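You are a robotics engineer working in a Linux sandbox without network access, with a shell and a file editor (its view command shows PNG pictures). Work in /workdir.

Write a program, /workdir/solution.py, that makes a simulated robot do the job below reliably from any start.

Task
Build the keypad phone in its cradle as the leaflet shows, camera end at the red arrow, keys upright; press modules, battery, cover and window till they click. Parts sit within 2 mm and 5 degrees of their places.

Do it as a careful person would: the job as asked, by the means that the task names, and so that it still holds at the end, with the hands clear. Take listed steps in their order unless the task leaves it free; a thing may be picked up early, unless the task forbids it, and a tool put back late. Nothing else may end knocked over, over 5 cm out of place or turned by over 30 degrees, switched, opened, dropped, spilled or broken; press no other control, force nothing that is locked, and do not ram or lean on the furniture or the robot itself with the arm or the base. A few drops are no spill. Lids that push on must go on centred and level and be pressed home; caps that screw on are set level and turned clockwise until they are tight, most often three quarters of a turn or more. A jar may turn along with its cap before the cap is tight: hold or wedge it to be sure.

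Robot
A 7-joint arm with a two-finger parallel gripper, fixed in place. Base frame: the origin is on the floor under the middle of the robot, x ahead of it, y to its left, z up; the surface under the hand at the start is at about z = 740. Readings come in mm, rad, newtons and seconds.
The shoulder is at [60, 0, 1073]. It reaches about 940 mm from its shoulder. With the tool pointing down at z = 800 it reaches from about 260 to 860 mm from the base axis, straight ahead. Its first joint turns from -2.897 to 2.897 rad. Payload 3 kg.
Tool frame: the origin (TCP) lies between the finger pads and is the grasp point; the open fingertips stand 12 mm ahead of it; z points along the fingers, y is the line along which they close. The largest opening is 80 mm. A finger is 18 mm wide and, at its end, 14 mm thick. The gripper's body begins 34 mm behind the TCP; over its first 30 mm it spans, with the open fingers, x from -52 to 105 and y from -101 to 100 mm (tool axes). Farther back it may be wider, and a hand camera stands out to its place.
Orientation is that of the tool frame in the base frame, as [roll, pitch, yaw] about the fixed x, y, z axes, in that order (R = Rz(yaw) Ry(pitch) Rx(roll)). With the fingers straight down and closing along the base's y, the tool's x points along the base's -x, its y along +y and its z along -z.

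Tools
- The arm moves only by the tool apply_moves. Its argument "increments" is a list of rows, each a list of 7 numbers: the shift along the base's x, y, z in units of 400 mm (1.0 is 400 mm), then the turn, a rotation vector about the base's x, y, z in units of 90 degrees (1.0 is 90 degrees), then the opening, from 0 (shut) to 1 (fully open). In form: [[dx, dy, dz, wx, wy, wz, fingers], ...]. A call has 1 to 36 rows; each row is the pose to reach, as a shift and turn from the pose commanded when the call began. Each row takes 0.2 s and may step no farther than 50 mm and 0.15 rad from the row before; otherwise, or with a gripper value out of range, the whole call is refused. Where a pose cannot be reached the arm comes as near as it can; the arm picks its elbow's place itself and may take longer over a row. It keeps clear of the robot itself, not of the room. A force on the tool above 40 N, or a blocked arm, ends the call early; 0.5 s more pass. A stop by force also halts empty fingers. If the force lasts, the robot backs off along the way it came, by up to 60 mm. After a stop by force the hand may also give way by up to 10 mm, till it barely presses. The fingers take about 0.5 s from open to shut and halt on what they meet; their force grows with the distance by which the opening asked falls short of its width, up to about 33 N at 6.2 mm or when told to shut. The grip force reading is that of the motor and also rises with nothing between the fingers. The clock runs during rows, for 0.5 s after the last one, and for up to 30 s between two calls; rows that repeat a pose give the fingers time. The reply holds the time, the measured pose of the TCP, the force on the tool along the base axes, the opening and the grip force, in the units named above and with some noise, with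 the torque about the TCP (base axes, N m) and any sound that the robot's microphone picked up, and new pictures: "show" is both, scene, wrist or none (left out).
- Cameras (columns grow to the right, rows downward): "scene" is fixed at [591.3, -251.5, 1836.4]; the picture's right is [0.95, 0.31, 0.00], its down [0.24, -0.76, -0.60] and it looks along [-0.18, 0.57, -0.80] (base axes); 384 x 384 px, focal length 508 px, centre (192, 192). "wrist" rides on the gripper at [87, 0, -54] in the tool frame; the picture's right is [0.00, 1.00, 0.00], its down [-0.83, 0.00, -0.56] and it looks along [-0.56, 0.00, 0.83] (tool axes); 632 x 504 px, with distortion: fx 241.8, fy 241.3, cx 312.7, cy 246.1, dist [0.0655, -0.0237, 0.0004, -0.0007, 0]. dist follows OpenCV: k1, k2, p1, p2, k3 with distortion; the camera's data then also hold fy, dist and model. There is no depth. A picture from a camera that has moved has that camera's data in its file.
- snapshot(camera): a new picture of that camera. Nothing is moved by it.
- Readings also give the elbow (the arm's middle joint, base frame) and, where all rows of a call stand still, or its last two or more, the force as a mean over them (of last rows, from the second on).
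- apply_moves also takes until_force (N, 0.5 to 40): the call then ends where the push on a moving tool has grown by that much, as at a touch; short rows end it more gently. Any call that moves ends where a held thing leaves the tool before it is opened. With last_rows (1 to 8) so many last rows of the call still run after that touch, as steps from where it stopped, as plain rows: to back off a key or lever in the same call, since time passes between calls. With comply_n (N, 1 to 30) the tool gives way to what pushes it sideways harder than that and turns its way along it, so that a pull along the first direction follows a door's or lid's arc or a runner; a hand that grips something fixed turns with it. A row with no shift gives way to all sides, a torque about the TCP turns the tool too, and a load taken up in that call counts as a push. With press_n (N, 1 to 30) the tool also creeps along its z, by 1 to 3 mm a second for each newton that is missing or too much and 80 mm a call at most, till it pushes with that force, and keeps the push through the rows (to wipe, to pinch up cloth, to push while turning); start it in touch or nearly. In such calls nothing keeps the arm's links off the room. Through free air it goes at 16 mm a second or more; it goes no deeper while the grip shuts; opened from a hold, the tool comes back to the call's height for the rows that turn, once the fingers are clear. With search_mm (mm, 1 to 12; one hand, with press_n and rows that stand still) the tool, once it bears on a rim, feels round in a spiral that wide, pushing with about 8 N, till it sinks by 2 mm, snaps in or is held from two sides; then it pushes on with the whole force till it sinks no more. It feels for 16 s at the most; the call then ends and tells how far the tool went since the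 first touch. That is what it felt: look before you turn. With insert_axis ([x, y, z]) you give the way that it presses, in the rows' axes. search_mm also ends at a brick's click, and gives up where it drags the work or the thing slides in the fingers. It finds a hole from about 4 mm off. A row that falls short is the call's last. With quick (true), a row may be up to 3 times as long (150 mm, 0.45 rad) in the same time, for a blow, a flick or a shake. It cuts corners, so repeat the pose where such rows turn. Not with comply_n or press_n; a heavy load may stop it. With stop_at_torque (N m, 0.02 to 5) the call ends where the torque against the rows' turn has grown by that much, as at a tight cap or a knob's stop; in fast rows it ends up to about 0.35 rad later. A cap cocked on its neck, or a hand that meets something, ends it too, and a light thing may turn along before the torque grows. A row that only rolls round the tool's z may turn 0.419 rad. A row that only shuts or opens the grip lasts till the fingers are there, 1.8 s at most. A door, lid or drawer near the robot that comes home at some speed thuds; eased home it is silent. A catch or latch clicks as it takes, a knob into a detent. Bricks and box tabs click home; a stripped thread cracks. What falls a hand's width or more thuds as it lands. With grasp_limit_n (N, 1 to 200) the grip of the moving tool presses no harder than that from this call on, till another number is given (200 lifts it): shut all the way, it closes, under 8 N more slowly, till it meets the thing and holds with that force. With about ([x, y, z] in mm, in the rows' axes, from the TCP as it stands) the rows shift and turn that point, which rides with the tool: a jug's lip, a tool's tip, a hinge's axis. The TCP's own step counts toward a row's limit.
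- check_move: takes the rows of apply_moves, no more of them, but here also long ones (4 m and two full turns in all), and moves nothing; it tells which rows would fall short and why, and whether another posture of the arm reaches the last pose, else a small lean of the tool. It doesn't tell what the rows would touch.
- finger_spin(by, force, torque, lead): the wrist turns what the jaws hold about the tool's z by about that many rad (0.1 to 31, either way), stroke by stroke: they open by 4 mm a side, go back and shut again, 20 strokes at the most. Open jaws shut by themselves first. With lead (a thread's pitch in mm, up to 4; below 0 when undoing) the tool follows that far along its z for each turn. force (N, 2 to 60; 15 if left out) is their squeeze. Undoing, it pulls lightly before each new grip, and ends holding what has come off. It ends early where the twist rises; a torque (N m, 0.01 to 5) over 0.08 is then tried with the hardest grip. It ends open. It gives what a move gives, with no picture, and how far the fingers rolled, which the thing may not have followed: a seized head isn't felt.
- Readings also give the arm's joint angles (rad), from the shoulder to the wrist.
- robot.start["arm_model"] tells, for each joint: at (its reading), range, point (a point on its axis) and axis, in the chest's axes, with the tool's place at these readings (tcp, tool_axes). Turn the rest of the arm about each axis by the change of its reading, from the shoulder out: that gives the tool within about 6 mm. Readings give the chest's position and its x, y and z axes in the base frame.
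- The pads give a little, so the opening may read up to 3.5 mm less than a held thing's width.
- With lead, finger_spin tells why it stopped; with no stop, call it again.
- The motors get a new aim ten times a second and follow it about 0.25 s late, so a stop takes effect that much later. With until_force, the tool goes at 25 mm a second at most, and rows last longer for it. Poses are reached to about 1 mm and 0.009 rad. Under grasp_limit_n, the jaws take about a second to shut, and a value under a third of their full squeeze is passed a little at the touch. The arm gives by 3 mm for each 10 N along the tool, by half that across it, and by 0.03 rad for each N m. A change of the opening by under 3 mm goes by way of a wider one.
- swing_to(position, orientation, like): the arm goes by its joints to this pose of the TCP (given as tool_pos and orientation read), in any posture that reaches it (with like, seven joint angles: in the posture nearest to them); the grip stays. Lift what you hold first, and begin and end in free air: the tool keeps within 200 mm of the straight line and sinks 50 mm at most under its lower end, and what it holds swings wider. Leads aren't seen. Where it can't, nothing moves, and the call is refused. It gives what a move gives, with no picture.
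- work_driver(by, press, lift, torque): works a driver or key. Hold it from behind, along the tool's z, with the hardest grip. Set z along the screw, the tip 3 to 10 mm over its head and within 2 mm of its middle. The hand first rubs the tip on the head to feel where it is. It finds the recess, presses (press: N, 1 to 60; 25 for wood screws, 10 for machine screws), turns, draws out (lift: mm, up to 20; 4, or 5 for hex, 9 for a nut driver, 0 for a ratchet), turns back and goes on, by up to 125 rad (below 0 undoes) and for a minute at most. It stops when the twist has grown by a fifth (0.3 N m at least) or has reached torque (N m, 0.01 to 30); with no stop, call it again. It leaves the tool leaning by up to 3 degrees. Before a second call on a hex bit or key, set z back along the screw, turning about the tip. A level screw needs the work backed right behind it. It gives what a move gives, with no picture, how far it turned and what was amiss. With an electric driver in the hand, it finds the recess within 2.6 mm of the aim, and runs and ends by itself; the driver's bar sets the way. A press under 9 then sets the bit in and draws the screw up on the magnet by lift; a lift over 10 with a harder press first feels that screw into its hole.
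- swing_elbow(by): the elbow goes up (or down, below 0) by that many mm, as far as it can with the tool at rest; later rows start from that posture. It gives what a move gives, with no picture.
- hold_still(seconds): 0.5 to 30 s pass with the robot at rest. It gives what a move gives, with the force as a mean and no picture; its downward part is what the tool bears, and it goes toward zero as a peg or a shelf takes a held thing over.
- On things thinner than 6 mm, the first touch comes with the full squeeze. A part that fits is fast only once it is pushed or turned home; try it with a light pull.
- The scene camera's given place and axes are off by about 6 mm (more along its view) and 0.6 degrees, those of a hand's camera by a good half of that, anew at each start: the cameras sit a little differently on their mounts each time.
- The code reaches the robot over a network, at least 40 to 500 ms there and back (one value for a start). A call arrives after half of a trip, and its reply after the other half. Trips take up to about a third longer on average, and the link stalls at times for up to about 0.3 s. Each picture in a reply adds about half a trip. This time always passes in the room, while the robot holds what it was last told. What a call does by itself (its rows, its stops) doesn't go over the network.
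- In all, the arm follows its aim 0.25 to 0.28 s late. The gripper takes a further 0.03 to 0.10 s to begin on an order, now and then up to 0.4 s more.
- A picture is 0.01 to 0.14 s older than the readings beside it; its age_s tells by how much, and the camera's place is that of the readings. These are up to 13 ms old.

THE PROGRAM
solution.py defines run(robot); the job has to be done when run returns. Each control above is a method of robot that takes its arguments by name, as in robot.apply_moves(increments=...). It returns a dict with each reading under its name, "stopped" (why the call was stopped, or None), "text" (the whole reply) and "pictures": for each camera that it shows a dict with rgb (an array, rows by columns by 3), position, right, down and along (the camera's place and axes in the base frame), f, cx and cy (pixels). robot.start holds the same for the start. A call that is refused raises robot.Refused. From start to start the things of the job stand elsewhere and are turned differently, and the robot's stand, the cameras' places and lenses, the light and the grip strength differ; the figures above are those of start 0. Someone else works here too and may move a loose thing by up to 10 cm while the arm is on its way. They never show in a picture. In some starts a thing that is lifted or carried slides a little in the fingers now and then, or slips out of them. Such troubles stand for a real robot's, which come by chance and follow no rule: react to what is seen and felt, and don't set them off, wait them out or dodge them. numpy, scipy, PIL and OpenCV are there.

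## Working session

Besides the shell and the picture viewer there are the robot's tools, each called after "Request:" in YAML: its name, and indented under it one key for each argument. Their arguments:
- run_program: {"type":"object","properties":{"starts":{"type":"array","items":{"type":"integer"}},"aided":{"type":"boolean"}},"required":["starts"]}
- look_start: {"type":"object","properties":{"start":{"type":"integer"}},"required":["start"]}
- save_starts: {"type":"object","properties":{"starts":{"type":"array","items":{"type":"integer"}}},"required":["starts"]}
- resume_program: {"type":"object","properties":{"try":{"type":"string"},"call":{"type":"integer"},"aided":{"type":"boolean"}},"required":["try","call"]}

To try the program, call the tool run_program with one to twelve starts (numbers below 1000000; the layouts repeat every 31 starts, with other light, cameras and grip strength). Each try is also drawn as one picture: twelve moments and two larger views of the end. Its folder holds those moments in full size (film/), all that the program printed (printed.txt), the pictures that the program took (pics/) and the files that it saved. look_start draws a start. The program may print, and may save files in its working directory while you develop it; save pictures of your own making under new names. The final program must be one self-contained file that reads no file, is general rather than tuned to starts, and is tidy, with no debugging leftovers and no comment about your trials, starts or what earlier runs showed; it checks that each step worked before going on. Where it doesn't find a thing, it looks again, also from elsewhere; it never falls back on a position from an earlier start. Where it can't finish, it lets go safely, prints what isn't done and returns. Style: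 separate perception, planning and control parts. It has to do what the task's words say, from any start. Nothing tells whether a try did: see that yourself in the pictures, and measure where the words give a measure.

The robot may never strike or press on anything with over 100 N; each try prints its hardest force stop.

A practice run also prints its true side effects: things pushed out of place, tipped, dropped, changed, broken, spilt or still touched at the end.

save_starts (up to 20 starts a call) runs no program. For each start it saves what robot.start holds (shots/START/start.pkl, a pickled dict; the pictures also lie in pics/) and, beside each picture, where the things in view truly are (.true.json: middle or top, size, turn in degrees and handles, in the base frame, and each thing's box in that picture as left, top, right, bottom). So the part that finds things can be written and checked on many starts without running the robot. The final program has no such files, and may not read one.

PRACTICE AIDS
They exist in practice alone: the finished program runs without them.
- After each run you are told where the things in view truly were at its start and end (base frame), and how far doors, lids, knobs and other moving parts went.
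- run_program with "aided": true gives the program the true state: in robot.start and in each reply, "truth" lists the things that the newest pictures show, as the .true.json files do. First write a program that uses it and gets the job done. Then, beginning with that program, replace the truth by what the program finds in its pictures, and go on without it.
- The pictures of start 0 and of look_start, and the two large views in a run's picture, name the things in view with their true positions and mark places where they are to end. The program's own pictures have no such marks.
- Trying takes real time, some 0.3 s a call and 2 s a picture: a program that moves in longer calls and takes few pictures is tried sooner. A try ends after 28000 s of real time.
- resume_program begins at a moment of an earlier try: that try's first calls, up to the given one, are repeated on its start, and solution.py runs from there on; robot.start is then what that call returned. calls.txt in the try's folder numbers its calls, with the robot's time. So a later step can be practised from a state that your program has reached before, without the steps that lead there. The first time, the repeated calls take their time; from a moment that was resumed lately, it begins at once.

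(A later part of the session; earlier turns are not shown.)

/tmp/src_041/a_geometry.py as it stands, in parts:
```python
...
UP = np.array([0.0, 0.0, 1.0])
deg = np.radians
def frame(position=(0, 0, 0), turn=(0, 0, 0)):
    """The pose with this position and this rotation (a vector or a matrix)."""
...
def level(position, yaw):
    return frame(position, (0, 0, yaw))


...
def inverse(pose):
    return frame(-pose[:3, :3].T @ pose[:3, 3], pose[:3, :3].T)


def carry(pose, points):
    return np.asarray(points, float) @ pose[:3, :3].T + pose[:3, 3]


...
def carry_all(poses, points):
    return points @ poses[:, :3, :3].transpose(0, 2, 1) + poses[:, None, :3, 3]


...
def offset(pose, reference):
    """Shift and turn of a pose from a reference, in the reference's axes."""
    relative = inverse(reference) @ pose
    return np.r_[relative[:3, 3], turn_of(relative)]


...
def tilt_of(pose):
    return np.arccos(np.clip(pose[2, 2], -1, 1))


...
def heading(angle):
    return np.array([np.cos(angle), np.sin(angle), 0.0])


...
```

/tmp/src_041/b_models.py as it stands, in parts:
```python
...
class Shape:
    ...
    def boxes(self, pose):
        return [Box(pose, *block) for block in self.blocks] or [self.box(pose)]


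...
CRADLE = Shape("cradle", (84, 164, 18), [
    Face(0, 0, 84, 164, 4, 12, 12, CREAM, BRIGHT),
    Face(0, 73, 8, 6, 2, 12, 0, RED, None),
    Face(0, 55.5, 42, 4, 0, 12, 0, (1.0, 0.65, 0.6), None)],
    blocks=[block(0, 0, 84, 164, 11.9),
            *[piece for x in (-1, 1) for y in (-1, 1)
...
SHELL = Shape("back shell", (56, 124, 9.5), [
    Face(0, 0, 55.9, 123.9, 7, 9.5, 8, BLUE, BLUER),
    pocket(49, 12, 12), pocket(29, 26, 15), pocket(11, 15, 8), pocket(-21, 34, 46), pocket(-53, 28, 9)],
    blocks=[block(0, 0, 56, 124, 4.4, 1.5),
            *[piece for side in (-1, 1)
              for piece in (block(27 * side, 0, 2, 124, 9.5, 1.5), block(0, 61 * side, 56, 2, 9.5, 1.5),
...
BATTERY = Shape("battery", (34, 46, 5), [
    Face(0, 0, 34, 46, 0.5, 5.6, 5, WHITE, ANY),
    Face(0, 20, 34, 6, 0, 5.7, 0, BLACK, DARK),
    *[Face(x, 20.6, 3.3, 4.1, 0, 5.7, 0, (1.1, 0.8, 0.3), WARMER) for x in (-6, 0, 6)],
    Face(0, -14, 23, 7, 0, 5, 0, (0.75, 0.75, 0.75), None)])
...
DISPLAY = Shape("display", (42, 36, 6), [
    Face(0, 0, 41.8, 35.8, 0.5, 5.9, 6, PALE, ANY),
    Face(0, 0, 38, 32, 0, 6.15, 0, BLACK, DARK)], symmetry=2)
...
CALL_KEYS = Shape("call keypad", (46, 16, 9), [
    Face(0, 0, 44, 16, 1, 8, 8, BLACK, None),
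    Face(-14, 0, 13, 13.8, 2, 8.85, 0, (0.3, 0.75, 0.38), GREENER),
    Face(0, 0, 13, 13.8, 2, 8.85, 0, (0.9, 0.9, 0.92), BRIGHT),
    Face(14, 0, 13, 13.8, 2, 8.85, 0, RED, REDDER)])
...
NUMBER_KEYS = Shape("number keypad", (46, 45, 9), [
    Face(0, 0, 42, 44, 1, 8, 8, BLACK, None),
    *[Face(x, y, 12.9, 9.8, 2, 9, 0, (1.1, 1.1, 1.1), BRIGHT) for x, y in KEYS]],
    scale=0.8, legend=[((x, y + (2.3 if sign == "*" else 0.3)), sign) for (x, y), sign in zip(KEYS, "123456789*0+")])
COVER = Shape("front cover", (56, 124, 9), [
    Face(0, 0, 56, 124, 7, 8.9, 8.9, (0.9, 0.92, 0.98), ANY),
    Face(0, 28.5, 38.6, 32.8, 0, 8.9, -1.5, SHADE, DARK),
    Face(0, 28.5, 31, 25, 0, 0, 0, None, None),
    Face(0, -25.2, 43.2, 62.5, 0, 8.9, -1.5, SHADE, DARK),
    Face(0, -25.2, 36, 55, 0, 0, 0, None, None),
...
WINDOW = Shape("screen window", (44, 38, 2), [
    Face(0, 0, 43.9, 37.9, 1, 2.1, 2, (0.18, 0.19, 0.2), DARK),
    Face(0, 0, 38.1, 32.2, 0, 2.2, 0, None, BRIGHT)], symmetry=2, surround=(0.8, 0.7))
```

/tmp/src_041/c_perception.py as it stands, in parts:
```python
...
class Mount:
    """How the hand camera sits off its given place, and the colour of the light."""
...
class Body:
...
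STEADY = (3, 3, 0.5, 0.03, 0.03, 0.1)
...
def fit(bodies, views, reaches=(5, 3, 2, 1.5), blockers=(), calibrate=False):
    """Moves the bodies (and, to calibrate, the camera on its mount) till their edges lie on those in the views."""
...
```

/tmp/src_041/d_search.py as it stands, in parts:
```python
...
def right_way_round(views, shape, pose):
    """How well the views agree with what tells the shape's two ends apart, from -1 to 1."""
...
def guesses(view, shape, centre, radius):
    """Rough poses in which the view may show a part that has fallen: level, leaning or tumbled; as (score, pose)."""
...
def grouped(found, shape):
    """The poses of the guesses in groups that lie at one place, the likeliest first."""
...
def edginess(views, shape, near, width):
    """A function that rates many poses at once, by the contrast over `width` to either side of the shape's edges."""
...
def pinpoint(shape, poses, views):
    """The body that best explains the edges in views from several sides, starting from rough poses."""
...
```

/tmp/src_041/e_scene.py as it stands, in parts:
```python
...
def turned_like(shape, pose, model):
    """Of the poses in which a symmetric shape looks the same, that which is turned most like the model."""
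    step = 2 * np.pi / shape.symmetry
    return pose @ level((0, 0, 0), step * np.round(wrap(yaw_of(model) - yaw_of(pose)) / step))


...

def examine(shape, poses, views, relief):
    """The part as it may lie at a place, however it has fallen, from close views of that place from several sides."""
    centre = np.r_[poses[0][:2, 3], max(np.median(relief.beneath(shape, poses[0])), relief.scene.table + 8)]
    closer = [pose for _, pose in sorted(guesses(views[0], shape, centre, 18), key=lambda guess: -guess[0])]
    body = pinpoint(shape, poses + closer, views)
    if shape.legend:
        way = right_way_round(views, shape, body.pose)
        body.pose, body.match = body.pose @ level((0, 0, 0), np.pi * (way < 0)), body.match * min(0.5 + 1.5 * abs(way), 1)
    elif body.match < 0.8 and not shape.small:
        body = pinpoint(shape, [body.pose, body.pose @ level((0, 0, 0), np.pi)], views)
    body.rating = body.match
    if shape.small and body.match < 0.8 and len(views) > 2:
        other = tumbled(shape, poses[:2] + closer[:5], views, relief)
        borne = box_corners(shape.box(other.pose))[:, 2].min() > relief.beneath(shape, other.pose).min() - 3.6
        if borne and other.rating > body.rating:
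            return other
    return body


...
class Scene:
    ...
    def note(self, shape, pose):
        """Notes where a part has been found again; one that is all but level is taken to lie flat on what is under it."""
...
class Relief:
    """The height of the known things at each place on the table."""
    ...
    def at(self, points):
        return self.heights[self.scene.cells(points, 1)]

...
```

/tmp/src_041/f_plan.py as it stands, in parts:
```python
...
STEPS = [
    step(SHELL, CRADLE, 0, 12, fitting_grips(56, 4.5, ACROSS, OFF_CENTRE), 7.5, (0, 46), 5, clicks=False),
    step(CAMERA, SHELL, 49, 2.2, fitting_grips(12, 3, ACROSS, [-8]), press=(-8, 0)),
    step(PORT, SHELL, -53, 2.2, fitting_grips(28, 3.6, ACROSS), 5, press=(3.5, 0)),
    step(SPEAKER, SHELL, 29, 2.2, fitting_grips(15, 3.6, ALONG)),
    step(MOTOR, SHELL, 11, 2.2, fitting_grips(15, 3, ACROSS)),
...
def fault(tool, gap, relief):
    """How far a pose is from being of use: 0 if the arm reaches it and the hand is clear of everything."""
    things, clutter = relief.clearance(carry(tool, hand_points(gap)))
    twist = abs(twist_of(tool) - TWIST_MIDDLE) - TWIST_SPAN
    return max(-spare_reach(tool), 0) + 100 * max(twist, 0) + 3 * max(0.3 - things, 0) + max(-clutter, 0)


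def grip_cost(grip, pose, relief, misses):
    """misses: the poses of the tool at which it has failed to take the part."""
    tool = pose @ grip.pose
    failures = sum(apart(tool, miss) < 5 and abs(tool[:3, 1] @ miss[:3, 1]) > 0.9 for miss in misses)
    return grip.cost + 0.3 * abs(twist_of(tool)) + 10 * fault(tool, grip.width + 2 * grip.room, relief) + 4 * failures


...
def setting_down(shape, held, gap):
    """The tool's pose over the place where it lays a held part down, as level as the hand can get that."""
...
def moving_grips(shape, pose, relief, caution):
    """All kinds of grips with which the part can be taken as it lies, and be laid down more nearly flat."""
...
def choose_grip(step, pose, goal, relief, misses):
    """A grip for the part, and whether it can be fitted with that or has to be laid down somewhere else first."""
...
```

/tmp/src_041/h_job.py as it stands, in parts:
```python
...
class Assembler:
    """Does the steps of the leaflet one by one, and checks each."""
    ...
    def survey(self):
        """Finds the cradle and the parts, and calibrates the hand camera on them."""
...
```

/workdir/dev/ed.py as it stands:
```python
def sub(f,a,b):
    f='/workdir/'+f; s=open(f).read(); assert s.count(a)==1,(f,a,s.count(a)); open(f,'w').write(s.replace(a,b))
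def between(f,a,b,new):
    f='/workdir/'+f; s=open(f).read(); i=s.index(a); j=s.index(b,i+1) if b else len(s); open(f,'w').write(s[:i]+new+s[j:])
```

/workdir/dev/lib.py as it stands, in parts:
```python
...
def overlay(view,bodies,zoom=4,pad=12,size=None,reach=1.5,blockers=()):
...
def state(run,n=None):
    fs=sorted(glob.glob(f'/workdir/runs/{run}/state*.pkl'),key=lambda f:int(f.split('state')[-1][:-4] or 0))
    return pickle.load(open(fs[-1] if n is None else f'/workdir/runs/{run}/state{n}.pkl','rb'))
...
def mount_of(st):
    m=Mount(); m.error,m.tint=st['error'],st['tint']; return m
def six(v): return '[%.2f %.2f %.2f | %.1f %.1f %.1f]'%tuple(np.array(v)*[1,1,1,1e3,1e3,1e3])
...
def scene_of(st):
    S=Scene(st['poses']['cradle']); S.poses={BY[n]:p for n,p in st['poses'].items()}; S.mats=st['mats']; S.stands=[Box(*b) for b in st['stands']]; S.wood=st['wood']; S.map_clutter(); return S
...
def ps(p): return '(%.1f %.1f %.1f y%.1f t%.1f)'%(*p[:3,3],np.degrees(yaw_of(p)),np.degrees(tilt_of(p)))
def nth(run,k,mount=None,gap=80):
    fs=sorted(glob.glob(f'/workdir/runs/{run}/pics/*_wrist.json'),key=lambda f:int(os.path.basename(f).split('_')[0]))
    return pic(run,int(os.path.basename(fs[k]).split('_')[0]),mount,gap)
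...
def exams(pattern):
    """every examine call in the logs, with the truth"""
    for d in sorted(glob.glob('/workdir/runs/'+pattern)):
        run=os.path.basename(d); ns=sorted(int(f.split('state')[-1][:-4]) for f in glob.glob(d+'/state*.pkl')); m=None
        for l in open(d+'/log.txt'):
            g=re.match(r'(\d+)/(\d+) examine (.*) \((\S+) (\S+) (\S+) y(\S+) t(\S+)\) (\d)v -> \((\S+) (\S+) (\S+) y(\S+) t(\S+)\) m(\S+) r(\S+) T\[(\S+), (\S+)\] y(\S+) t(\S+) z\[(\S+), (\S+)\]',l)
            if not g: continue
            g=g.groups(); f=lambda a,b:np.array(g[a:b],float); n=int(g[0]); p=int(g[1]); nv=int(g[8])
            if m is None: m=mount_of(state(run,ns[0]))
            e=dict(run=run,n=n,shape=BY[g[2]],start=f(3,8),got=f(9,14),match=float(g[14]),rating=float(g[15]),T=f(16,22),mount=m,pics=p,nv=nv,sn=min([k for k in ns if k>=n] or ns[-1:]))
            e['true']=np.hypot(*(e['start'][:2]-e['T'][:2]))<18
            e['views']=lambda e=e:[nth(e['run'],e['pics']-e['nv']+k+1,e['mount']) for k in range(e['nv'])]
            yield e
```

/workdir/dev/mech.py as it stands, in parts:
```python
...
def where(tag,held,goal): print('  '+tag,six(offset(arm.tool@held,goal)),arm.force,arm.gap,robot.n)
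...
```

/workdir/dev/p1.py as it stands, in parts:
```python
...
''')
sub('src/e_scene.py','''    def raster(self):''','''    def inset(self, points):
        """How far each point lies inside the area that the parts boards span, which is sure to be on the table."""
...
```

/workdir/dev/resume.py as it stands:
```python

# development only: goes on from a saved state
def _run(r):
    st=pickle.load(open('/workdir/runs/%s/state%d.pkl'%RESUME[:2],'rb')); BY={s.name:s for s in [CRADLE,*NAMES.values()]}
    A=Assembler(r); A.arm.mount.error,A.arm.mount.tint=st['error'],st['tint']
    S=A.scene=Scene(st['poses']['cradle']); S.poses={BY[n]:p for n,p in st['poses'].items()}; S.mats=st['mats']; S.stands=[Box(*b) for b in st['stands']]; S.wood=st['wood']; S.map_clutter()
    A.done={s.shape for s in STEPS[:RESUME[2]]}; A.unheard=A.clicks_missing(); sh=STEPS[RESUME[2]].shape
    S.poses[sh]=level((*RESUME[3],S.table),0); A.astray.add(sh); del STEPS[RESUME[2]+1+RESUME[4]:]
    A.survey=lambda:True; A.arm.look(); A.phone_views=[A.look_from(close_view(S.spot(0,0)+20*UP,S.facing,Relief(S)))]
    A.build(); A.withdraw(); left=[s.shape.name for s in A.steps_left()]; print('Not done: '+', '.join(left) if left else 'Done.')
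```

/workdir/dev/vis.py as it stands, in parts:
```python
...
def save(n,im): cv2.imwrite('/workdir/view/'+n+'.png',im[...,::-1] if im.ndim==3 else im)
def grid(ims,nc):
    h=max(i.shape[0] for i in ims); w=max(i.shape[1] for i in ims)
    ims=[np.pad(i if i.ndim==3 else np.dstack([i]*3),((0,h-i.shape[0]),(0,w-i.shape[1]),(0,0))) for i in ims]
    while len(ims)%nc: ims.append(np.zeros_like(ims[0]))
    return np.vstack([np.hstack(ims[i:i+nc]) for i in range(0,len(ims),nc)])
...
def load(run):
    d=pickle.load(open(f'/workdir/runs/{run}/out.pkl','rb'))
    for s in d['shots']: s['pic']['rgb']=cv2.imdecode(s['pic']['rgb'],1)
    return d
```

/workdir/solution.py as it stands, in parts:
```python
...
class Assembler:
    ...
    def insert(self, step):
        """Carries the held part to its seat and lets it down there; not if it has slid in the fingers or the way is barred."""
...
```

```bash
cd /workdir/dev; export OMP_NUM_THREADS=1 OPENBLAS_NUM_THREADS=1; cat > mkstate.py <<'E'
from lib import *
def mkstate(run):
    class R: start=None
    A=Assembler.__new__(Assembler); m=Mount(); ks=iter(range(1,20))
    class FA:
        mount=m
        def look(s,*a,**k): return nth(run,next(ks),m)
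    A.arm=FA(); p=json.load(open(f'/workdir/runs/{run}/pics/000_scene.json'))
    A.start={'pictures':{'scene':{k:np.array(p[k]) for k in('position','along')}}}; A.feel_table=lambda c:739.9
    A.survey(); S=A.scene
    pickle.dump(dict(error=m.error,tint=m.tint,poses={k.name:v for k,v in S.poses.items()},mats=S.mats,stands=[tuple(b) for b in S.stands],wood=S.wood,T={}),open(f'/workdir/runs/{run}/state12.pkl','wb'))
    print(ps(S.poses[CRADLE]),six(offset(m.error,np.eye(4))))
if __name__=='__main__': mkstate(sys.argv[1])
E
python mkstate.py 041_start90
cat > w1.py <<'E'
from lib import *
import time
run='041_start90'; st=state(run,12); S=scene_of(st); m=mount_of(st)
for s in STEPS[:12]: S.poses[s.shape]=S.poses[s.base]@s.seat
del S.poses[WINDOW]
seat=S.poses[COVER]@STEPS[12].seat
if __name__=='__main__':
  for k,pt in((98,(441,505,749)),(111,(441,505,749)),(125,(428,516,749)),(97,(428,516,749))):
    v=nth(run,k,m); f=guesses(v,WINDOW,np.array(pt,float),110)+guesses(v,WINDOW,seat[:3,3],60)
    print(k,[ '%.2f %s'%(s,ps(p)) for s,p in sorted(f,key=lambda g:-g[0])])
    gr=grouped(f+[(0.4,seat)],WINDOW)[:3]
    if k in(98,111):
      for g,k0 in zip(gr,(99,103,107) if k==98 else (112,)):
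        views=[nth(run,k0+i,m) for i in range(4)]; b=examine(WINDOW,g,views,Relief(S)); print('  ',k0,ps(g[0]),'->',ps(b.pose),b.match,b.pose[:3,2])
E
python w1.py
```

```text
(381.1 524.1 739.9 y-45.0 t0.0) [2.01 4.06 -5.34 | 10.2 -3.9 3.4]
98 ['0.38 (444.7 551.5 749.0 y54.0 t0.0)', '0.38 (409.4 586.8 749.0 y36.0 t0.0)', '0.36 (442.2 549.9 769.8 y126.0 t0.0)', '0.34 (353.6 481.8 761.8 y132.7 t52.0)', '0.34 (348.2 479.4 755.7 y125.3 t28.0)', '0.34 (344.4 477.1 749.0 y126.0 t0.0)', '0.33 (426.6 519.0 761.8 y126.0 t52.0)', '0.32 (347.3 494.4 761.8 y26.2 t52.0)', '0.31 (353.6 484.6 749.0 y126.0 t0.0)', '0.31 (370.2 498.7 782.6 y132.7 t52.0)', '0.30 (414.3 577.7 769.8 y126.0 t0.0)', '0.28 (373.7 498.3 782.6 y67.7 t52.0)', '0.27 (381.4 490.5 776.5 y129.4 t28.0)', '0.26 (381.6 490.1 776.5 y141.5 t28.0)', '0.26 (445.9 542.4 769.8 y36.0 t0.0)', '0.24 (382.7 488.5 769.8 y144.0 t0.0)']
   99 (401.3 544.3 769.8 y-45.0 t0.0) -> (395.5 543.9 768.8 y135.0 t1.8) 0.42780172413793105 [-0.01  0.03  1.  ]
   103 (444.7 551.5 749.0 y54.0 t0.0) -> (448.2 554.0 745.5 y-46.5 t5.9) 0.3305882352941176 [0.03 0.1  0.99]
   107 (409.4 586.8 749.0 y36.0 t0.0) -> (406.7 591.4 745.2 y-136.4 t4.4) 0.288268156424581 [0.08 0.01 1.  ]
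111 ['0.41 (444.7 553.3 749.0 y126.0 t0.0)', '0.41 (440.3 549.9 769.8 y126.0 t0.0)', '0.40 (422.4 523.6 749.0 y126.0 t0.0)', '0.40 (422.8 521.7 755.7 y123.2 t28.0)', '0.39 (422.7 523.4 755.7 y129.4 t28.0)', '0.38 (422.1 522.7 755.7 y129.4 t28.0)', '0.38 (407.5 586.8 749.0 y54.0 t0.0)', '0.37 (423.8 522.3 755.7 y123.2 t28.0)', '0.33 (353.6 484.6 749.0 y126.0 t0.0)', '0.33 (429.2 562.9 769.8 y144.0 t0.0)', '0.32 (425.8 521.2 776.5 y123.2 t28.0)', '0.30 (370.6 498.0 782.6 y132.7 t52.0)', '0.28 (422.9 520.6 776.5 y147.3 t28.0)', '0.27 (422.7 524.4 776.5 y125.3 t28.0)', '0.27 (423.6 525.7 769.8 y126.0 t0.0)', '0.23 (445.9 542.4 769.8 y36.0 t0.0)']
   112 (444.7 553.3 749.0 y126.0 t0.0) -> (444.8 555.1 751.6 y-44.9 t10.8) 0.38020247469066365 [0.14 0.12 0.98]
125 ['0.40 (426.1 523.4 749.0 y126.0 t0.0)', '0.39 (431.7 513.4 755.7 y123.2 t28.0)', '0.37 (423.6 523.2 755.7 y123.2 t28.0)', '0.36 (344.4 499.3 755.7 y141.5 t28.0)', '0.35 (428.0 571.8 749.0 y144.0 t0.0)', '0.35 (413.1 586.6 749.0 y126.0 t0.0)', '0.35 (425.7 523.3 755.7 y129.4 t28.0)', '0.32 (388.3 601.9 769.8 y126.0 t0.0)', '0.32 (429.2 559.2 769.8 y144.0 t0.0)', '0.31 (428.5 512.0 776.5 y141.5 t28.0)', '0.28 (436.0 503.7 776.5 y123.2 t28.0)', '0.28 (433.7 502.4 782.6 y112.3 t52.0)', '0.28 (372.9 585.6 776.5 y129.4 t28.0)', '0.27 (427.3 516.4 769.8 y126.0 t0.0)', '0.26 (348.1 486.3 749.0 y126.0 t0.0)', '0.26 (373.4 587.0 769.8 y126.0 t0.0)']
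97 ['0.40 (426.1 523.4 749.0 y126.0 t0.0)', '0.40 (431.7 513.4 755.7 y123.2 t28.0)', '0.38 (423.6 523.3 755.7 y123.2 t28.0)', '0.37 (347.9 483.5 755.7 y141.5 t28.0)', '0.36 (425.7 523.4 755.7 y129.4 t28.0)', '0.34 (428.0 571.8 749.0 y144.0 t0.0)', '0.32 (413.1 586.6 749.0 y126.0 t0.0)', '0.32 (388.3 596.3 769.8 y36.0 t0.0)', '0.30 (429.2 559.2 769.8 y144.0 t0.0)', '0.30 (428.6 511.9 776.5 y141.5 t28.0)', '0.27 (376.2 588.2 776.5 y129.4 t28.0)', '0.27 (429.5 505.4 776.5 y110.2 t28.0)', '0.27 (348.1 486.3 749.0 y126.0 t0.0)', '0.26 (382.5 586.9 776.5 y109.4 t28.0)', '0.26 (371.5 585.2 769.8 y126.0 t0.0)', '0.26 (427.3 516.4 769.8 y126.0 t0.0)']
```

```bash
cd /workdir/dev; export OMP_NUM_THREADS=1 OPENBLAS_NUM_THREADS=1; cat > w2.py <<'E'
from w1 import *
ims=[]
for k0 in (99,103,112):
    views=[nth(run,k0+i,m) for i in range(4)]
    starts=[frame((428,516,758),deg(t)*heading(deg(45)))@level((0,0,-1),deg(y)) for t in (45,55,65) for y in(-50,40)]
    t=time.time(); b=pinpoint(WINDOW,starts,views); print(k0,ps(b.pose),b.match,time.time()-t, inverse(S.poses[CRADLE])@b.pose)
    print([round(fit([Body(WINDOW,b.pose,[1e-4]*6)],[v],(1.5,))[0].match,2) for v in views],fit([Body(WINDOW,b.pose,STEADY)],views,(2,1.5),S.boxes())[0].match)
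    ims+=[overlay(v,[b],size=300) for v in views]
    r=edginess(views,WINDOW,b.pose[:3,3],2)(np.array([b.pose,seat])); print(r)
    print([ '%.2f %s'%(s,ps(p)) for s,p in sorted(guesses(views[0],WINDOW,np.array([426,519,752.]),18),key=lambda g:-g[0])])
save('w90',grid(ims,4))
E
python w2.py
```

```text
99 (426.5 517.0 758.3 y-50.1 t51.9) 0.8027210884353742 1.4212243556976318 [[ 0.62  0.04  0.79 37.08]
 [-0.06  1.   -0.   27.01]
 [-0.79 -0.04  0.62 18.36]
 [ 0.    0.    0.    1.  ]]
[np.float64(0.63), 0.0, np.float64(0.99), np.float64(0.78)] 0.8044217687074829
[ 258.53 -171.49]
['0.33 (421.7 524.3 758.7 y123.2 t28.0)', '0.27 (420.1 524.1 758.7 y36.8 t28.0)', '0.27 (418.1 530.1 758.7 y129.4 t28.0)', '0.25 (425.0 520.3 764.8 y153.8 t52.0)', '0.24 (422.3 526.4 752.0 y126.0 t0.0)', '0.07 (431.6 535.7 752.0 y54.0 t0.0)', '0.06 (416.7 520.9 752.0 y36.0 t0.0)']
103 (426.5 517.2 758.4 y-49.8 t52.2) 0.6678507992895204 1.4045648574829102 [[ 0.61  0.03  0.79 36.98]
 [-0.05  1.    0.   27.21]
 [-0.79 -0.04  0.61 18.54]
 [ 0.    0.    0.    1.  ]]
[np.float64(0.41), 0.0, np.float64(0.89), np.float64(0.56)] 0.6678507992895204
[ 226.07 -161.16]
['0.23 (422.0 524.2 758.7 y123.2 t28.0)', '0.20 (424.4 520.6 764.8 y153.8 t52.0)', '0.20 (425.4 521.5 764.8 y126.0 t52.0)', '0.20 (422.3 519.0 752.0 y54.0 t0.0)', '0.19 (423.5 518.6 758.7 y54.7 t28.0)', '0.17 (420.4 519.0 752.0 y54.0 t0.0)', '0.11 (431.6 535.7 752.0 y144.0 t0.0)']
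112 (426.6 517.0 758.2 y-49.6 t52.8) 0.7455716586151369 1.3374958038330078 [[ 0.6   0.04  0.8  37.26]
 [-0.05  1.   -0.01 27.1 ]
 [-0.8  -0.03  0.6  18.33]
 [ 0.    0.    0.    1.  ]]
[np.float64(0.57), 0.0, np.float64(0.84), np.float64(0.81)] 0.7101449275362319
[ 263.37 -164.3 ]
['0.38 (422.3 526.4 752.0 y126.0 t0.0)', '0.37 (421.7 522.4 758.7 y36.8 t28.0)', '0.36 (422.7 525.0 758.7 y123.2 t28.0)', '0.32 (424.7 522.9 764.8 y112.3 t52.0)', '0.30 (423.0 525.2 758.7 y123.2 t28.0)', '0.14 (422.3 528.3 752.0 y126.0 t0.0)', '0.14 (418.6 520.9 752.0 y36.0 t0.0)']
```

View /workdir/view/w90.png

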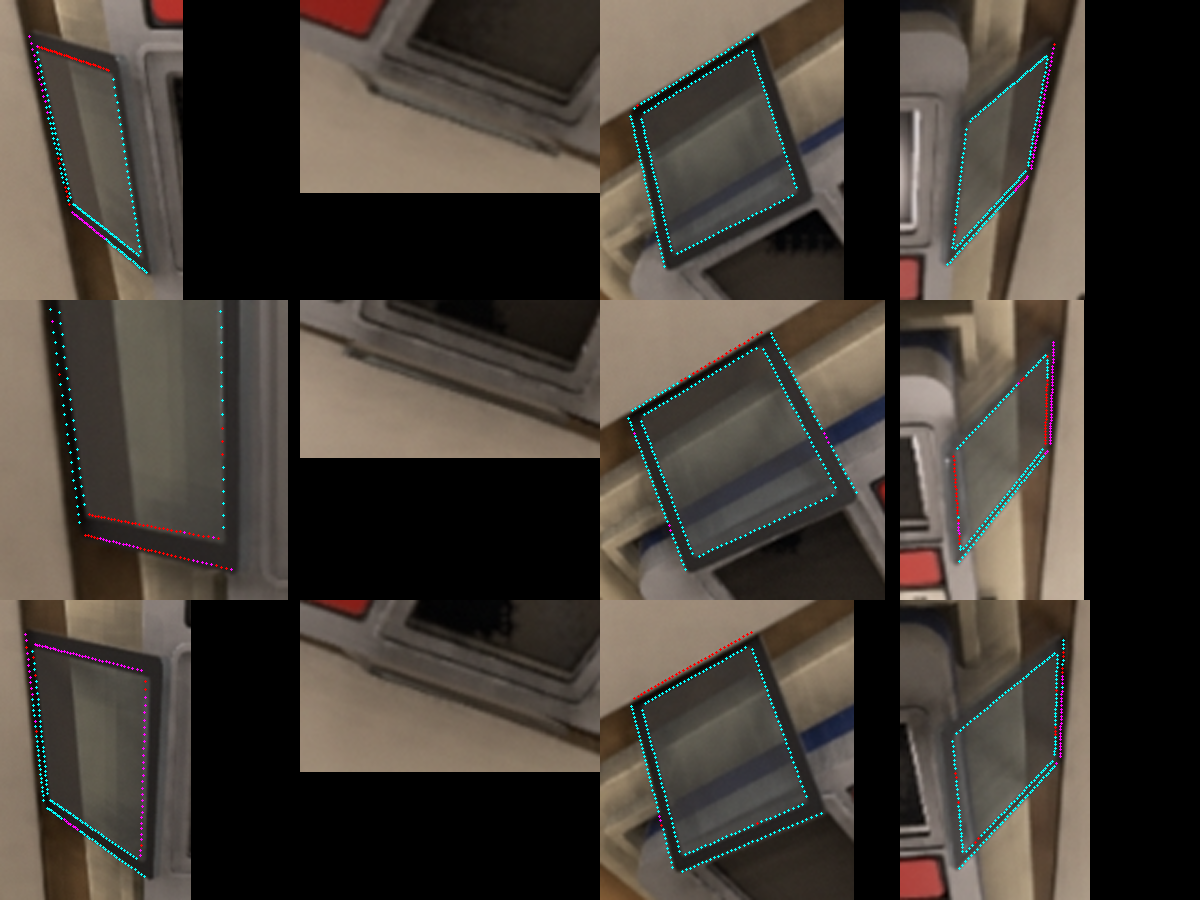

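```bash
cd /workdir/dev; export OMP_NUM_THREADS=1 OPENBLAS_NUM_THREADS=1; sed -n 95,168p ../src/b_models.py | grep -E "Shape\(|small|block" | cut -c1-170; cat > pr.py <<'E'
from lib import *
def propped(shape, near, relief):
    """The poses about a place in which a flat part would rest if it leant against either side of the phone."""
    cradle, found = relief.scene.poses[CRADLE], [np.zeros((0, 4, 4))]
    underside = np.stack(np.meshgrid(*(np.linspace(-half, half, 11) for half in shape.size[:2] / 2), 0), -1).reshape(-1, 3)
    for side, tilt, turn in product((1, -1), deg(np.arange(20, 75, 7)), deg(np.arange(0, 360 / shape.symmetry, 90))):
        places = carry(cradle, list(product(side * np.arange(26, 62, 2.0), np.arange(-80, 81, 4.0), [0])))
        places = places[np.linalg.norm((places - near)[:, :2], axis=1) < 55]
        poses = np.tile(cradle @ frame(turn=(0, side * tilt, 0)) @ level((0, 0, 0), turn), (len(places), 1, 1))
        poses[:, :3, 3] = places
        points = carry_all(poses, underside)
        gaps, upper = points[..., 2] - relief.at(points), points[..., 2] > cradle[2, 3]
        above, below = (np.where(half, gaps, np.inf).min(1) for half in (upper, ~upper))
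        poses[:, 2, 3] -= np.minimum(above, below)
        found.append(poses[np.abs(above - below) < 5])
    return np.concatenate(found)
def try_propped(shape,centre,views,relief):
    P=propped(shape,centre,relief)
    if not len(P): return None,0
    r=edginess(views,shape,centre,2)(P)
    return pinpoint(shape,list(P[np.argsort(-r)[:6]]),views),len(P)
if __name__=='__main__':
    from w1 import *
    for k0,c in ((99,(401,544,770)),(103,(444,551,749)),(107,(409,587,749)),(112,(422,523,749))):
        views=[nth(run,k0+i,m) for i in range(4)]; t=time.time(); b,n=try_propped(WINDOW,np.array(c,float),views,Relief(S)); print(k0,n,ps(b.pose),b.match,time.time()-t)
    E=[e for e in exams('0[23]*') if not e['shape'].small]; print(len(E),Counter((e['shape'].name,bool(e['true'])) for e in E))
    for e in E:
        if e['T'][3]>15 and e['true']: print(e['run'],e['n'],e['shape'].name,e['got'],e['match'],e['T'])
E
python pr.py
```

```text
CRADLE = Shape("cradle", (84, 164, 18), [
    blocks=[block(0, 0, 84, 164, 11.9),
              for piece in (block(31 * x, 57 * y, 5.2, 22, 18), block(24.3 * x, 65.2 * y, 18.6, 5.6, 18))]],
MAT = Shape("parts board", (220, 300, 5), [Face(0, 0, 220, 300, 8, 5, 5, PALE, BLUER)], symmetry=2)
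SHELL = Shape("back shell", (56, 124, 9.5), [
    blocks=[block(0, 0, 56, 124, 4.4, 1.5),
              for piece in (block(27 * side, 0, 2, 124, 9.5, 1.5), block(0, 61 * side, 56, 2, 9.5, 1.5),
                            block(20 * side, 53, 2.4, 2.4, 13), block(20 * side, 53, 5, 5, 7.3),
                            block(23 * side, -55, 5, 5, 7.3))]],
CAMERA = Shape("camera", (12, 12, 5), [
    Face(0, 0, 8, 8, 0, 5.55, 0, ORANGE, WARMER)], symmetry=4, small=True)
PORT = Shape("charging port", (28, 9, 5), [
    Face(0, 0, 9, 9, 0, 5.3, 0, PALE, LESS_RED, "x")], symmetry=2, small=True)
SPEAKER = Shape("loudspeaker", (26, 15, 5), [
    Face(0, 0, 20.2, 10.7, 3.5, 5.45, 0, (0.72, 0.72, 0.74), BRIGHT)], symmetry=2, small=True)
MOTOR = Shape("vibration motor", (15, 8, 5), [
    Face(0, 0, 11, 4.4, 1, 5.2, 0, (0.9, 0.9, 0.9), BLUER)], symmetry=2, small=True)
BATTERY = Shape("battery", (34, 46, 5), [
BOARD = Shape("main board", (51, 119, 4.2), [
DISPLAY = Shape("display", (42, 36, 6), [
EARPIECE = Shape("earpiece", (16, 6, 5), [
    Face(0, 0, 10.9, 2.8, 1, 5.65, 0, BLACK, BLUER)], symmetry=2, small=True)
CALL_KEYS = Shape("call keypad", (46, 16, 9), [
NUMBER_KEYS = Shape("number keypad", (46, 45, 9), [
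COVER = Shape("front cover", (56, 124, 9), [
    blocks=[block(0, -59.2, 56, 5.6, 8.8, 7.5), block(0, 9.1, 56, 6, 8.8, 7.5), block(0, 53.45, 56, 17.1, 8.8, 7.5),
              for piece in (block(24.8 * side, 0, 6.4, 124, 8.8, 7.5), block(23.65 * side, 28.5, 8.7, 33, 8.8, 7.5))]],
WINDOW = Shape("screen window", (44, 38, 2), [
99 2644 (426.5 517.0 758.3 y-50.2 t51.9) 0.8027210884353742 1.8884012699127197
103 1229 (426.5 517.2 758.4 y-49.8 t52.2) 0.6678507992895204 1.6589922904968262
107 1363 (359.8 574.2 752.9 y-44.9 t12.1) 0.13848039215686275 1.5998284816741943
112 1744 (426.6 517.0 758.2 y-49.7 t52.7) 0.7423510466988728 1.5931780338287354Traceback (most recent call last):
  File "/workdir/dev/pr.py", line 26, in <module>
    E=[e for e in exams('0[23]*') if not e['shape'].small]; print(len(E),Counter((e['shape'].name,bool(e['true'])) for e in E))
                  ~~~~~^^^^^^^^^^
  File "/workdir/dev/lib.py", line 68, in exams
    for l in open(d+'/log.txt'):
             ~~~~^^^^^^^^^^^^^^
FileNotFoundError: [Errno 2] No such file or directory: '/workdir/runs/029_start70/log.txt'
```

```bash
cd /workdir/dev; export OMP_NUM_THREADS=1 OPENBLAS_NUM_THREADS=1; sed -i "s|    for d in sorted(glob.glob('/workdir/runs/'+pattern)):\n        run=os.path.basename(d); ns=|XX|" lib.py; python - <<'E'
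from ed import *
sub('dev/lib.py',"""        run=os.path.basename(d); ns=sorted(""","""        if not os.path.exists(d+'/log.txt'): continue
        run=os.path.basename(d); ns=sorted(""")
E
cat > pr2.py <<'E'
from pr import *
import time
part=int(sys.argv[1]); t0=time.time()
E=[e for e in exams('0[23]*') if not e['shape'].small and e['shape'] not in (SHELL,COVER) and e['nv']>2]
E2=[]
for e in E:
    st=state(e['run'],e['sn']); q=carry(inverse(st['poses']['cradle']),e['start'][:3])
    if abs(q[0])<110 and abs(q[1])<130 and e['match']<0.72: E2.append((e,st))
print(len(E),len(E2),Counter((e['shape'].name,bool(e['true'])) for e,_ in E2))
np.random.default_rng(0).shuffle(E2)
for e,st in E2[part::2]:
    if time.time()-t0>170: break
    S=scene_of(st); S.poses.pop(e['shape'],None)
    try: views=e['views']()
    except Exception: continue
    b,n=try_propped(e['shape'],e['start'][:3],views,Relief(S))
    if b is None: continue
    if e['shape'].legend: b.match*=min(.5+1.5*abs(right_way_round(views,e['shape'],b.pose)),1)
    c=carry(b.pose,e['shape'].size[2]/2*UP); ok=np.hypot(*(c[:2]-e['T'][:2]))<3; was=np.hypot(*(e['got'][:2]-e['T'][:2]))<5
    print(e['run'],e['n'],e['shape'].name,n,'new %.2f %s'%(b.match,'TRUE' if ok else 'false'),'old %.2f %s'%(e['match'],'TRUE' if was else 'false'),'Ttilt',e['T'][3],'t%.0f'%np.degrees(tilt_of(b.pose)),flush=True)
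E
(timeout 220 python pr2.py 0 > /tmp/p0.txt 2>&1 & timeout 220 python pr2.py 1 > /tmp/p1.txt 2>&1; wait); cat /tmp/p0.txt /tmp/p1.txt | sort -k3,3 | cut -c1-200
```

```text
289 25 Counter({('battery', False): 9, ('main board', False): 6, ('main board', True): 6, ('display', False): 2, ('battery', True): 1, ('call keypad', True): 1})
289 25 Counter({('battery', False): 9, ('main board', False): 6, ('main board', True): 6, ('display', False): 2, ('battery', True): 1, ('call keypad', True): 1})
028_start18 650 call keypad 8778 new 0.30 false old 0.68 TRUE Ttilt 0.0 t2
028_start17 678 display 3767 new 0.33 false old 0.47 false Ttilt 0.0 t18
028_start17 682 display 128 new 0.33 false old 0.38 false Ttilt 0.0 t41
032_start4 201 main board 1138 new 0.33 false old 0.66 TRUE Ttilt 0.0 t20
034_start4 123 main board 118 new 0.25 false old 0.68 TRUE Ttilt 0.0 t2
034_start4 67 main board 1924 new 0.28 false old 0.68 TRUE Ttilt 0.0 t33
034_start4 7 main board 2450 new 0.31 false old 0.65 TRUE Ttilt 0.0 t18
034_start4 76 main board 1360 new 0.33 false old 0.62 TRUE Ttilt 0.0 t22
```

```bash
cd /workdir/dev; export OMP_NUM_THREADS=1 OPENBLAS_NUM_THREADS=1; python - <<'E'
from ed import *
sub('src/e_scene.py','''def examine(shape, poses, views, relief):''','''def propped(shape, near, relief):
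    """The poses about a place in which a flat part would rest if it leant against either side of the phone."""
    cradle, found = relief.scene.poses[CRADLE], []
    underside = np.stack(np.meshgrid(*(np.linspace(-half, half, 11) for half in shape.size[:2] / 2), 0), -1).reshape(-1, 3)
    for side, tilt, turn in product((1, -1), deg(np.arange(20, 75, 7)), deg(np.arange(0, 360 / shape.symmetry, 90))):
        places = carry(cradle, list(product(side * np.arange(26, 62, 2), np.arange(-80, 81, 4), [0])))
        places = places[np.linalg.norm((places - near)[:, :2], axis=1) < 55]
        poses = np.tile(cradle @ frame(turn=(0, side * tilt, 0)) @ level((0, 0, 0), turn), (len(places), 1, 1))
        poses[:, :3, 3] = places
        points = carry_all(poses, underside)
        gaps, upper = points[..., 2] - relief.at(points), points[..., 2] > cradle[2, 3]
        above, below = (np.where(half, gaps, np.inf).min(1) for half in (upper, ~upper))
        poses[:, 2, 3] -= np.minimum(above, below)
        found.append(poses[np.abs(above - below) < 5])
    return np.concatenate(found)


def examine(shape, poses, views, relief):''')
sub('src/e_scene.py','''    body = pinpoint(shape, poses + closer, views)
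''','''    body = pinpoint(shape, poses + closer, views)
    leaning = propped(shape, centre, relief) if body.match < 0.65 and not shape.small else []
    if len(leaning):
        likeliest = leaning[np.argsort(-edginess(views, shape, centre, 2)(leaning))[:6]]
        body = max(body, pinpoint(shape, likeliest, views), key=lambda body: body.match)
''')
E
cat > w3.py <<'E'
from w1 import *
if sys.argv[1]=='0':
    views=[nth(run,99+i,m) for i in range(4)]; b=examine(WINDOW,[seat],views,Relief(S)); print(ps(b.pose),b.match)
    print(len(propped(WINDOW,np.array([100,700,750.]),Relief(S))))
    S.note(WINDOW,turned_like(WINDOW,b.pose,seat)); p=S.poses[WINDOW]; R=Relief(S,[WINDOW])
    g,f=choose_grip(STEPS[12],p,seat,R,[]); print(gs(g),g.width,g.cost,f,fault(p@g.pose,g.width+2*g.room,R),ps(inverse(S.poses[CRADLE])@p@g.pose))
    opts=sorted(((grip_cost(o,p,R,[]),o) for o in moving_grips(WINDOW,p,R,1)),key=lambda o:o[0])
    for c,o in opts[:8]: print(round(c,1),gs(o),o.width,ps(inverse(S.poses[CRADLE])@p@o.pose),np.degrees(tilt_of(setting_down(WINDOW,inverse(o.pose),o.width)@inverse(o.pose))))
else:
    for k0,c in ((99,(401,544,770)),(103,(444,551,749)),(107,(409,587,749)),(112,(422,523,749))):
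        views=[nth(run,k0+i,m) for i in range(4)]
        for sh in (BATTERY,DISPLAY,CALL_KEYS,NUMBER_KEYS,COVER):
            t=time.time(); c=np.array(c,float); P=propped(sh,c,Relief(S))
            if len(P): b=pinpoint(sh,P[np.argsort(-edginess(views,sh,c,2)(P))[:6]],views); print(k0,sh.name,len(P),'%.2f'%b.match,ps(b.pose),'%.1fs'%(time.time()-t))
E
(python w3.py 0 > /tmp/a.txt 2>&1 & python w3.py 1 > /tmp/b.txt 2>&1; wait); cat /tmp/a.txt /tmp/b.txt
```

```text
(426.5 517.0 758.3 y-50.2 t51.9) 0.8027210884353742
0
(-8 0 -0.3) -0 l128 r3.0 38.0 3.4591555859016374 False 0 (41.3 27.4 32.0 y-2.2 t177.6)
3.9 (-8 0 -0.3) -0 l128 r3.0 38.0 (41.3 27.4 32.0 y-2.2 t177.6) 8.875921600685192
3.9 (-8 0 -0.3) -0 l128 r3.0 38.0 (41.3 27.4 32.0 y-2.2 t177.6) 8.875921600685192
3.9 (-8 0 -0.3) -0 l128 r3.0 38.0 (41.3 27.4 32.0 y-2.2 t177.6) 8.875921600685192
3.9 (-8 0 -0.3) -0 l128 r3.0 38.0 (41.3 27.4 32.0 y-2.2 t177.6) 8.875921600685192
4.3 (-5 0 -3.6) -0 l118 r3.0 38.0 (40.8 27.2 27.2 y-1.8 t169.7) 18.875921600685245
4.5 (-12 0 -2.5) -0 l118 r3.0 38.0 (37.4 27.6 33.3 y-1.8 t169.7) 18.875921600685245
4.5 (-2 0 0.4) 180 l171 r3.0 38.0 (45.7 27.1 27.4 y175.6 t136.9) 0.0
4.6 (-8 0 -0.3) -0 l128 r1.5 38.0 (41.3 27.4 31.9 y-2.2 t177.6) 8.875921600685192
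99 battery 5616 0.36 (357.5 542.8 764.9 y40.3 t16.0) 3.1s
99 display 2901 0.46 (426.5 517.9 750.7 y41.3 t40.0) 2.2s
99 call keypad 7034 0.36 (359.9 543.3 761.6 y134.8 t0.4) 2.2s
99 number keypad 5664 0.36 (345.9 528.7 762.0 y135.0 t2.3) 2.9s
99 front cover 4008 0.21 (447.6 550.4 761.9 y-48.0 t35.1) 2.7s
103 battery 2662 0.47 (421.9 522.9 748.8 y-137.0 t19.1) 2.3s
103 display 1398 0.38 (429.0 520.7 741.8 y42.9 t8.7) 2.1s
103 call keypad 3714 0.16 (433.7 527.3 745.6 y36.2 t9.8) 1.7s
103 number keypad 2554 0.19 (445.6 562.2 754.1 y-129.3 t26.9) 2.1s
103 front cover 1948 0.27 (436.1 532.9 754.7 y-31.7 t50.1) 1.9s
107 battery 2858 0.44 (408.4 588.1 748.0 y35.0 t20.5) 2.1s
107 display 1471 0.35 (382.0 581.7 758.3 y34.5 t61.1) 1.7s
107 call keypad 4224 0.12 (376.5 558.8 769.3 y134.1 t27.7) 1.7s
107 number keypad 2844 0.23 (367.9 550.0 767.6 y132.6 t41.1) 2.1s
107 front cover 1978 0.19 (375.7 566.5 749.7 y121.2 t37.4) 1.9s
112 battery 3780 0.53 (424.9 519.2 759.3 y41.7 t52.3) 2.1s
112 display 1952 0.38 (426.4 516.8 751.8 y42.2 t47.5) 1.7s
112 call keypad 5300 0.16 (459.3 553.0 743.0 y42.9 t2.7) 1.8s
112 number keypad 3654 0.22 (389.0 498.0 765.8 y-47.0 t52.9) 2.4s
112 front cover 2606 0.22 (449.0 545.3 765.7 y-29.0 t52.8) 2.1s
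```

```bash
cd /workdir/dev; python - <<'E'
from ed import *
sub('src/e_scene.py','''        likeliest = leaning[np.argsort(-edginess(views, shape, centre, 2)(leaning))[:6]]
        body = max(body, pinpoint(shape, likeliest, views), key=lambda body: body.match)
''','''        other = pinpoint(shape, leaning[np.argsort(-edginess(views, shape, centre, 2)(leaning))[:6]], views)
        if other.match > max(body.match, 0.55):
            body = other
''')
sub('dev/resume.py',"    A.done={","    for s in STEPS[:RESUME[2]]: S.poses[s.shape]=S.poses[s.base]@s.seat\n    A.done={")
E
cd /workdir; sh build.sh; echo "MOST_ATTEMPTS=6; RESUME=('041_start90',12,12,(440,507),0)" >> solution.py; cat dev/resume.py >> solution.py; sed -n 368,376p runs/041_start90/calls.txt
```

```text
368 983.6 s apply_moves
369 989.8 s apply_moves
370 996.5 s apply_moves
371 999.6 s apply_moves
372 1005.4 s apply_moves
373 1011.1 s apply_moves
374 1021.5 s apply_moves
375 1024.0 s apply_moves
376 1027.1 s apply_moves
```

Request:
resume_program:
  try: "041_start90"
  call: 372
  aided: true

```text
start 90: the program ran to its end; ended at 1189 s after 65 calls; force stops 0; side effects: none; picture: runs/042_start90/film.png
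truly, at the start (base frame, mm): back shell middle [104.0, 720.0, 749.0], turned -91.0 degrees; main board middle [261.0, 699.0, 756.0], turned -56.0 degrees; number keypad middle [349.0, 368.0, 758.0], turned -48.0 degrees; call keypad middle [412.0, 297.0, 758.0], turned -48.0 degrees; charging port middle [124.0, 563.0, 756.0], turned -56.0 degrees; flat battery middle [191.0, 518.0, 757.0], turned -56.0 degrees; vibration motor middle [84.0, 621.0, 756.0], turned -56.0 degrees; loudspeaker middle [173.0, 597.0, 756.0], turned -56.0 degrees; square camera middle [134.0, 655.0, 756.0], turned -56.0 degrees; display middle [462.0, 362.0, 757.0], turned -48.0 degrees; earpiece middle [505.0, 313.0, 757.0], turned -48.0 degrees; front cover middle [476.0, 481.0, 750.0], turned -48.0 degrees; screen window middle [550.0, 413.0, 755.0], turned -48.0 degrees; parts board middle [464.0, 381.0, 747.0], turned -48.0 degrees
truly, at the end (base frame, mm): back shell middle [382.0, 524.0, 758.0], turned -45.0 degrees; number keypad middle [358.0, 500.0, 766.0], turned -45.0 degrees; call keypad middle [380.0, 523.0, 766.0], turned -45.0 degrees; display middle [402.0, 544.0, 764.0], turned -45.0 degrees; front cover middle [382.0, 524.0, 766.0], turned -45.0 degrees; screen window middle [402.0, 544.0, 770.0], turned -45.0 degrees; parts board middle [464.0, 381.0, 747.0], turned -48.0 degrees; parts board middle [223.0, 621.0, 747.0], turned -56.0 degrees; leaflet middle [528.0, 723.0, 873.0], turned -44.0 degrees
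Done.
```

```bash
cd /workdir; cut -c1-200 runs/042_start90/log.txt | head -50; cat src/*.py > solution.py; rm -rf /tmp/src_043; cp -r src /tmp/src_043; awk 'length>130{print FILENAME": "FNR": "length}' solution.py; grep -n -i -E "open\(|pickle|truth|debug|start [0-9]|trial|TODO|RESUME" solution.py; diff /tmp/solution_041.py solution.py; cd /tmp && python -B -c "
import sys; sys.path.insert(0,'/workdir'); import solution; print(solution.MOST_ATTEMPTS)"
```

```text
7/7 examine screen window (401.3 544.3 769.8 y-45.0 t0.0) 4v -> (426.4 517.2 758.6 y-50.1 t51.9) m0.83 r0.83 T[428.0, 516.0] y-50.0 t52 z[740.0, 777.0]
7/7 track_down (426.4 517.2 758.6 y-50.1 t51.9)
7/7 choose_grip at(-8 0 -0.4) yaw0 lean52 room3.0 False w38 cost3.8 fault0.0
11/9 grasp True (426.4 517.1 758.6 y-49.9 t51.9) gap37.0 m0.63 [-0.22 -0.08 0.28 | 0.0 0.8 1.4] free m0.84 [0.36 -0.00 -0.04 | -0.1 1.5 -0.3]
11/9 choose_spot (480.9 472.5 760.7 y-45.0 t137.0)
20/9 bear_down  f3.1/2 z+4.36 side -0.3 -0.8
23/9 attempt again
25/11 identify none
26/12 recognise screen window (484.3 468.4 748.7 y-45.1 t9.0) -> None T[485.0, 467.0] y-45.0 t0 z[745.0, 747.0]
31/17 examine screen window (486.1 469.3 755.6 y129.4 t28.0) 4v -> (484.9 468.4 745.2 y134.9 t0.5) m0.99 r0.99 T[485.0, 467.0] y-45.0 t0 z[745.0, 747.0]
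31/17 track_down (484.9 468.4 744.9 y-45.1 t0.0)
31/17 choose_grip at(0 -0 0.4) yaw-90 lean0 room3.0 True w44 cost0.0 fault0.0
35/19 grasp True (484.9 468.5 744.9 y-45.1 t0.0) gap43.0 m0.41 [-0.12 -0.31 -0.13 | -1.0 -0.0 -3.2] free m1.00 [-0.01 0.69 0.12 | 1.1 -1.7 -0.4]
36/20 slid_pose 0.00 [0.00 0.00 0.00 | -0.0 -0.0 0.0]
   base cover m0.70 moved -0.28 0.53 -4.4
49/20 bear_down  f4.4/3 z+2.02 side -0.1 -0.8
   #52 stopped in row 3: the held thing left the tool; the commanded pose is now the measured one
54/22 inspect [-0.03 0.20 0.69 | -2.6 -0.3 -2.0] m0.91 lift0.75 T[402.0, 544.0] y-45.0 t0 z[771.0, 773.0]
   #60 heard: snap
60/22 bear_down SNAP f0.2/12 z+1.18 side -0.2 -0.1
62/22 push_home screen window rub=False
64/24 inspect [-0.07 -0.45 0.39 | -9.3 -1.8 -2.2] m0.86 lift0.61 T[402.0, 544.0] y-45.0 t0 z[770.0, 771.0]
64/24 attempt screen window True t=1184 cpu=15

892a893,909
> def propped(shape, near, relief):
>     """The poses about a place in which a flat part would rest if it leant against either side of the phone."""
>     cradle, found = relief.scene.poses[CRADLE], []
>     underside = np.stack(np.meshgrid(*(np.linspace(-half, half, 11) for half in shape.size[:2] / 2), 0), -1).reshape(-1, 3)
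>     for side, tilt, turn in product((1, -1), deg(np.arange(20, 75, 7)), deg(np.arange(0, 360 / shape.symmetry, 90))):
>         places = carry(cradle, list(product(side * np.arange(26, 62, 2), np.arange(-80, 81, 4), [0])))
>         places = places[np.linalg.norm((places - near)[:, :2], axis=1) < 55]
>         poses = np.tile(cradle @ frame(turn=(0, side * tilt, 0)) @ level((0, 0, 0), turn), (len(places), 1, 1))
>         poses[:, :3, 3] = places
>         points = carry_all(poses, underside)
>         gaps, upper = points[..., 2] - relief.at(points), points[..., 2] > cradle[2, 3]
>         above, below = (np.where(half, gaps, np.inf).min(1) for half in (upper, ~upper))
>         poses[:, 2, 3] -= np.minimum(above, below)
>         found.append(poses[np.abs(above - below) < 5])
>     return np.concatenate(found)
> 
> 
897a915,919
>     leaning = propped(shape, centre, relief) if body.match < 0.65 and not shape.small else []
>     if len(leaning):
>         other = pinpoint(shape, leaning[np.argsort(-edginess(views, shape, centre, 2)(leaning))[:6]], views)
>         if other.match > max(body.match, 0.55):
>             body = other
24
```

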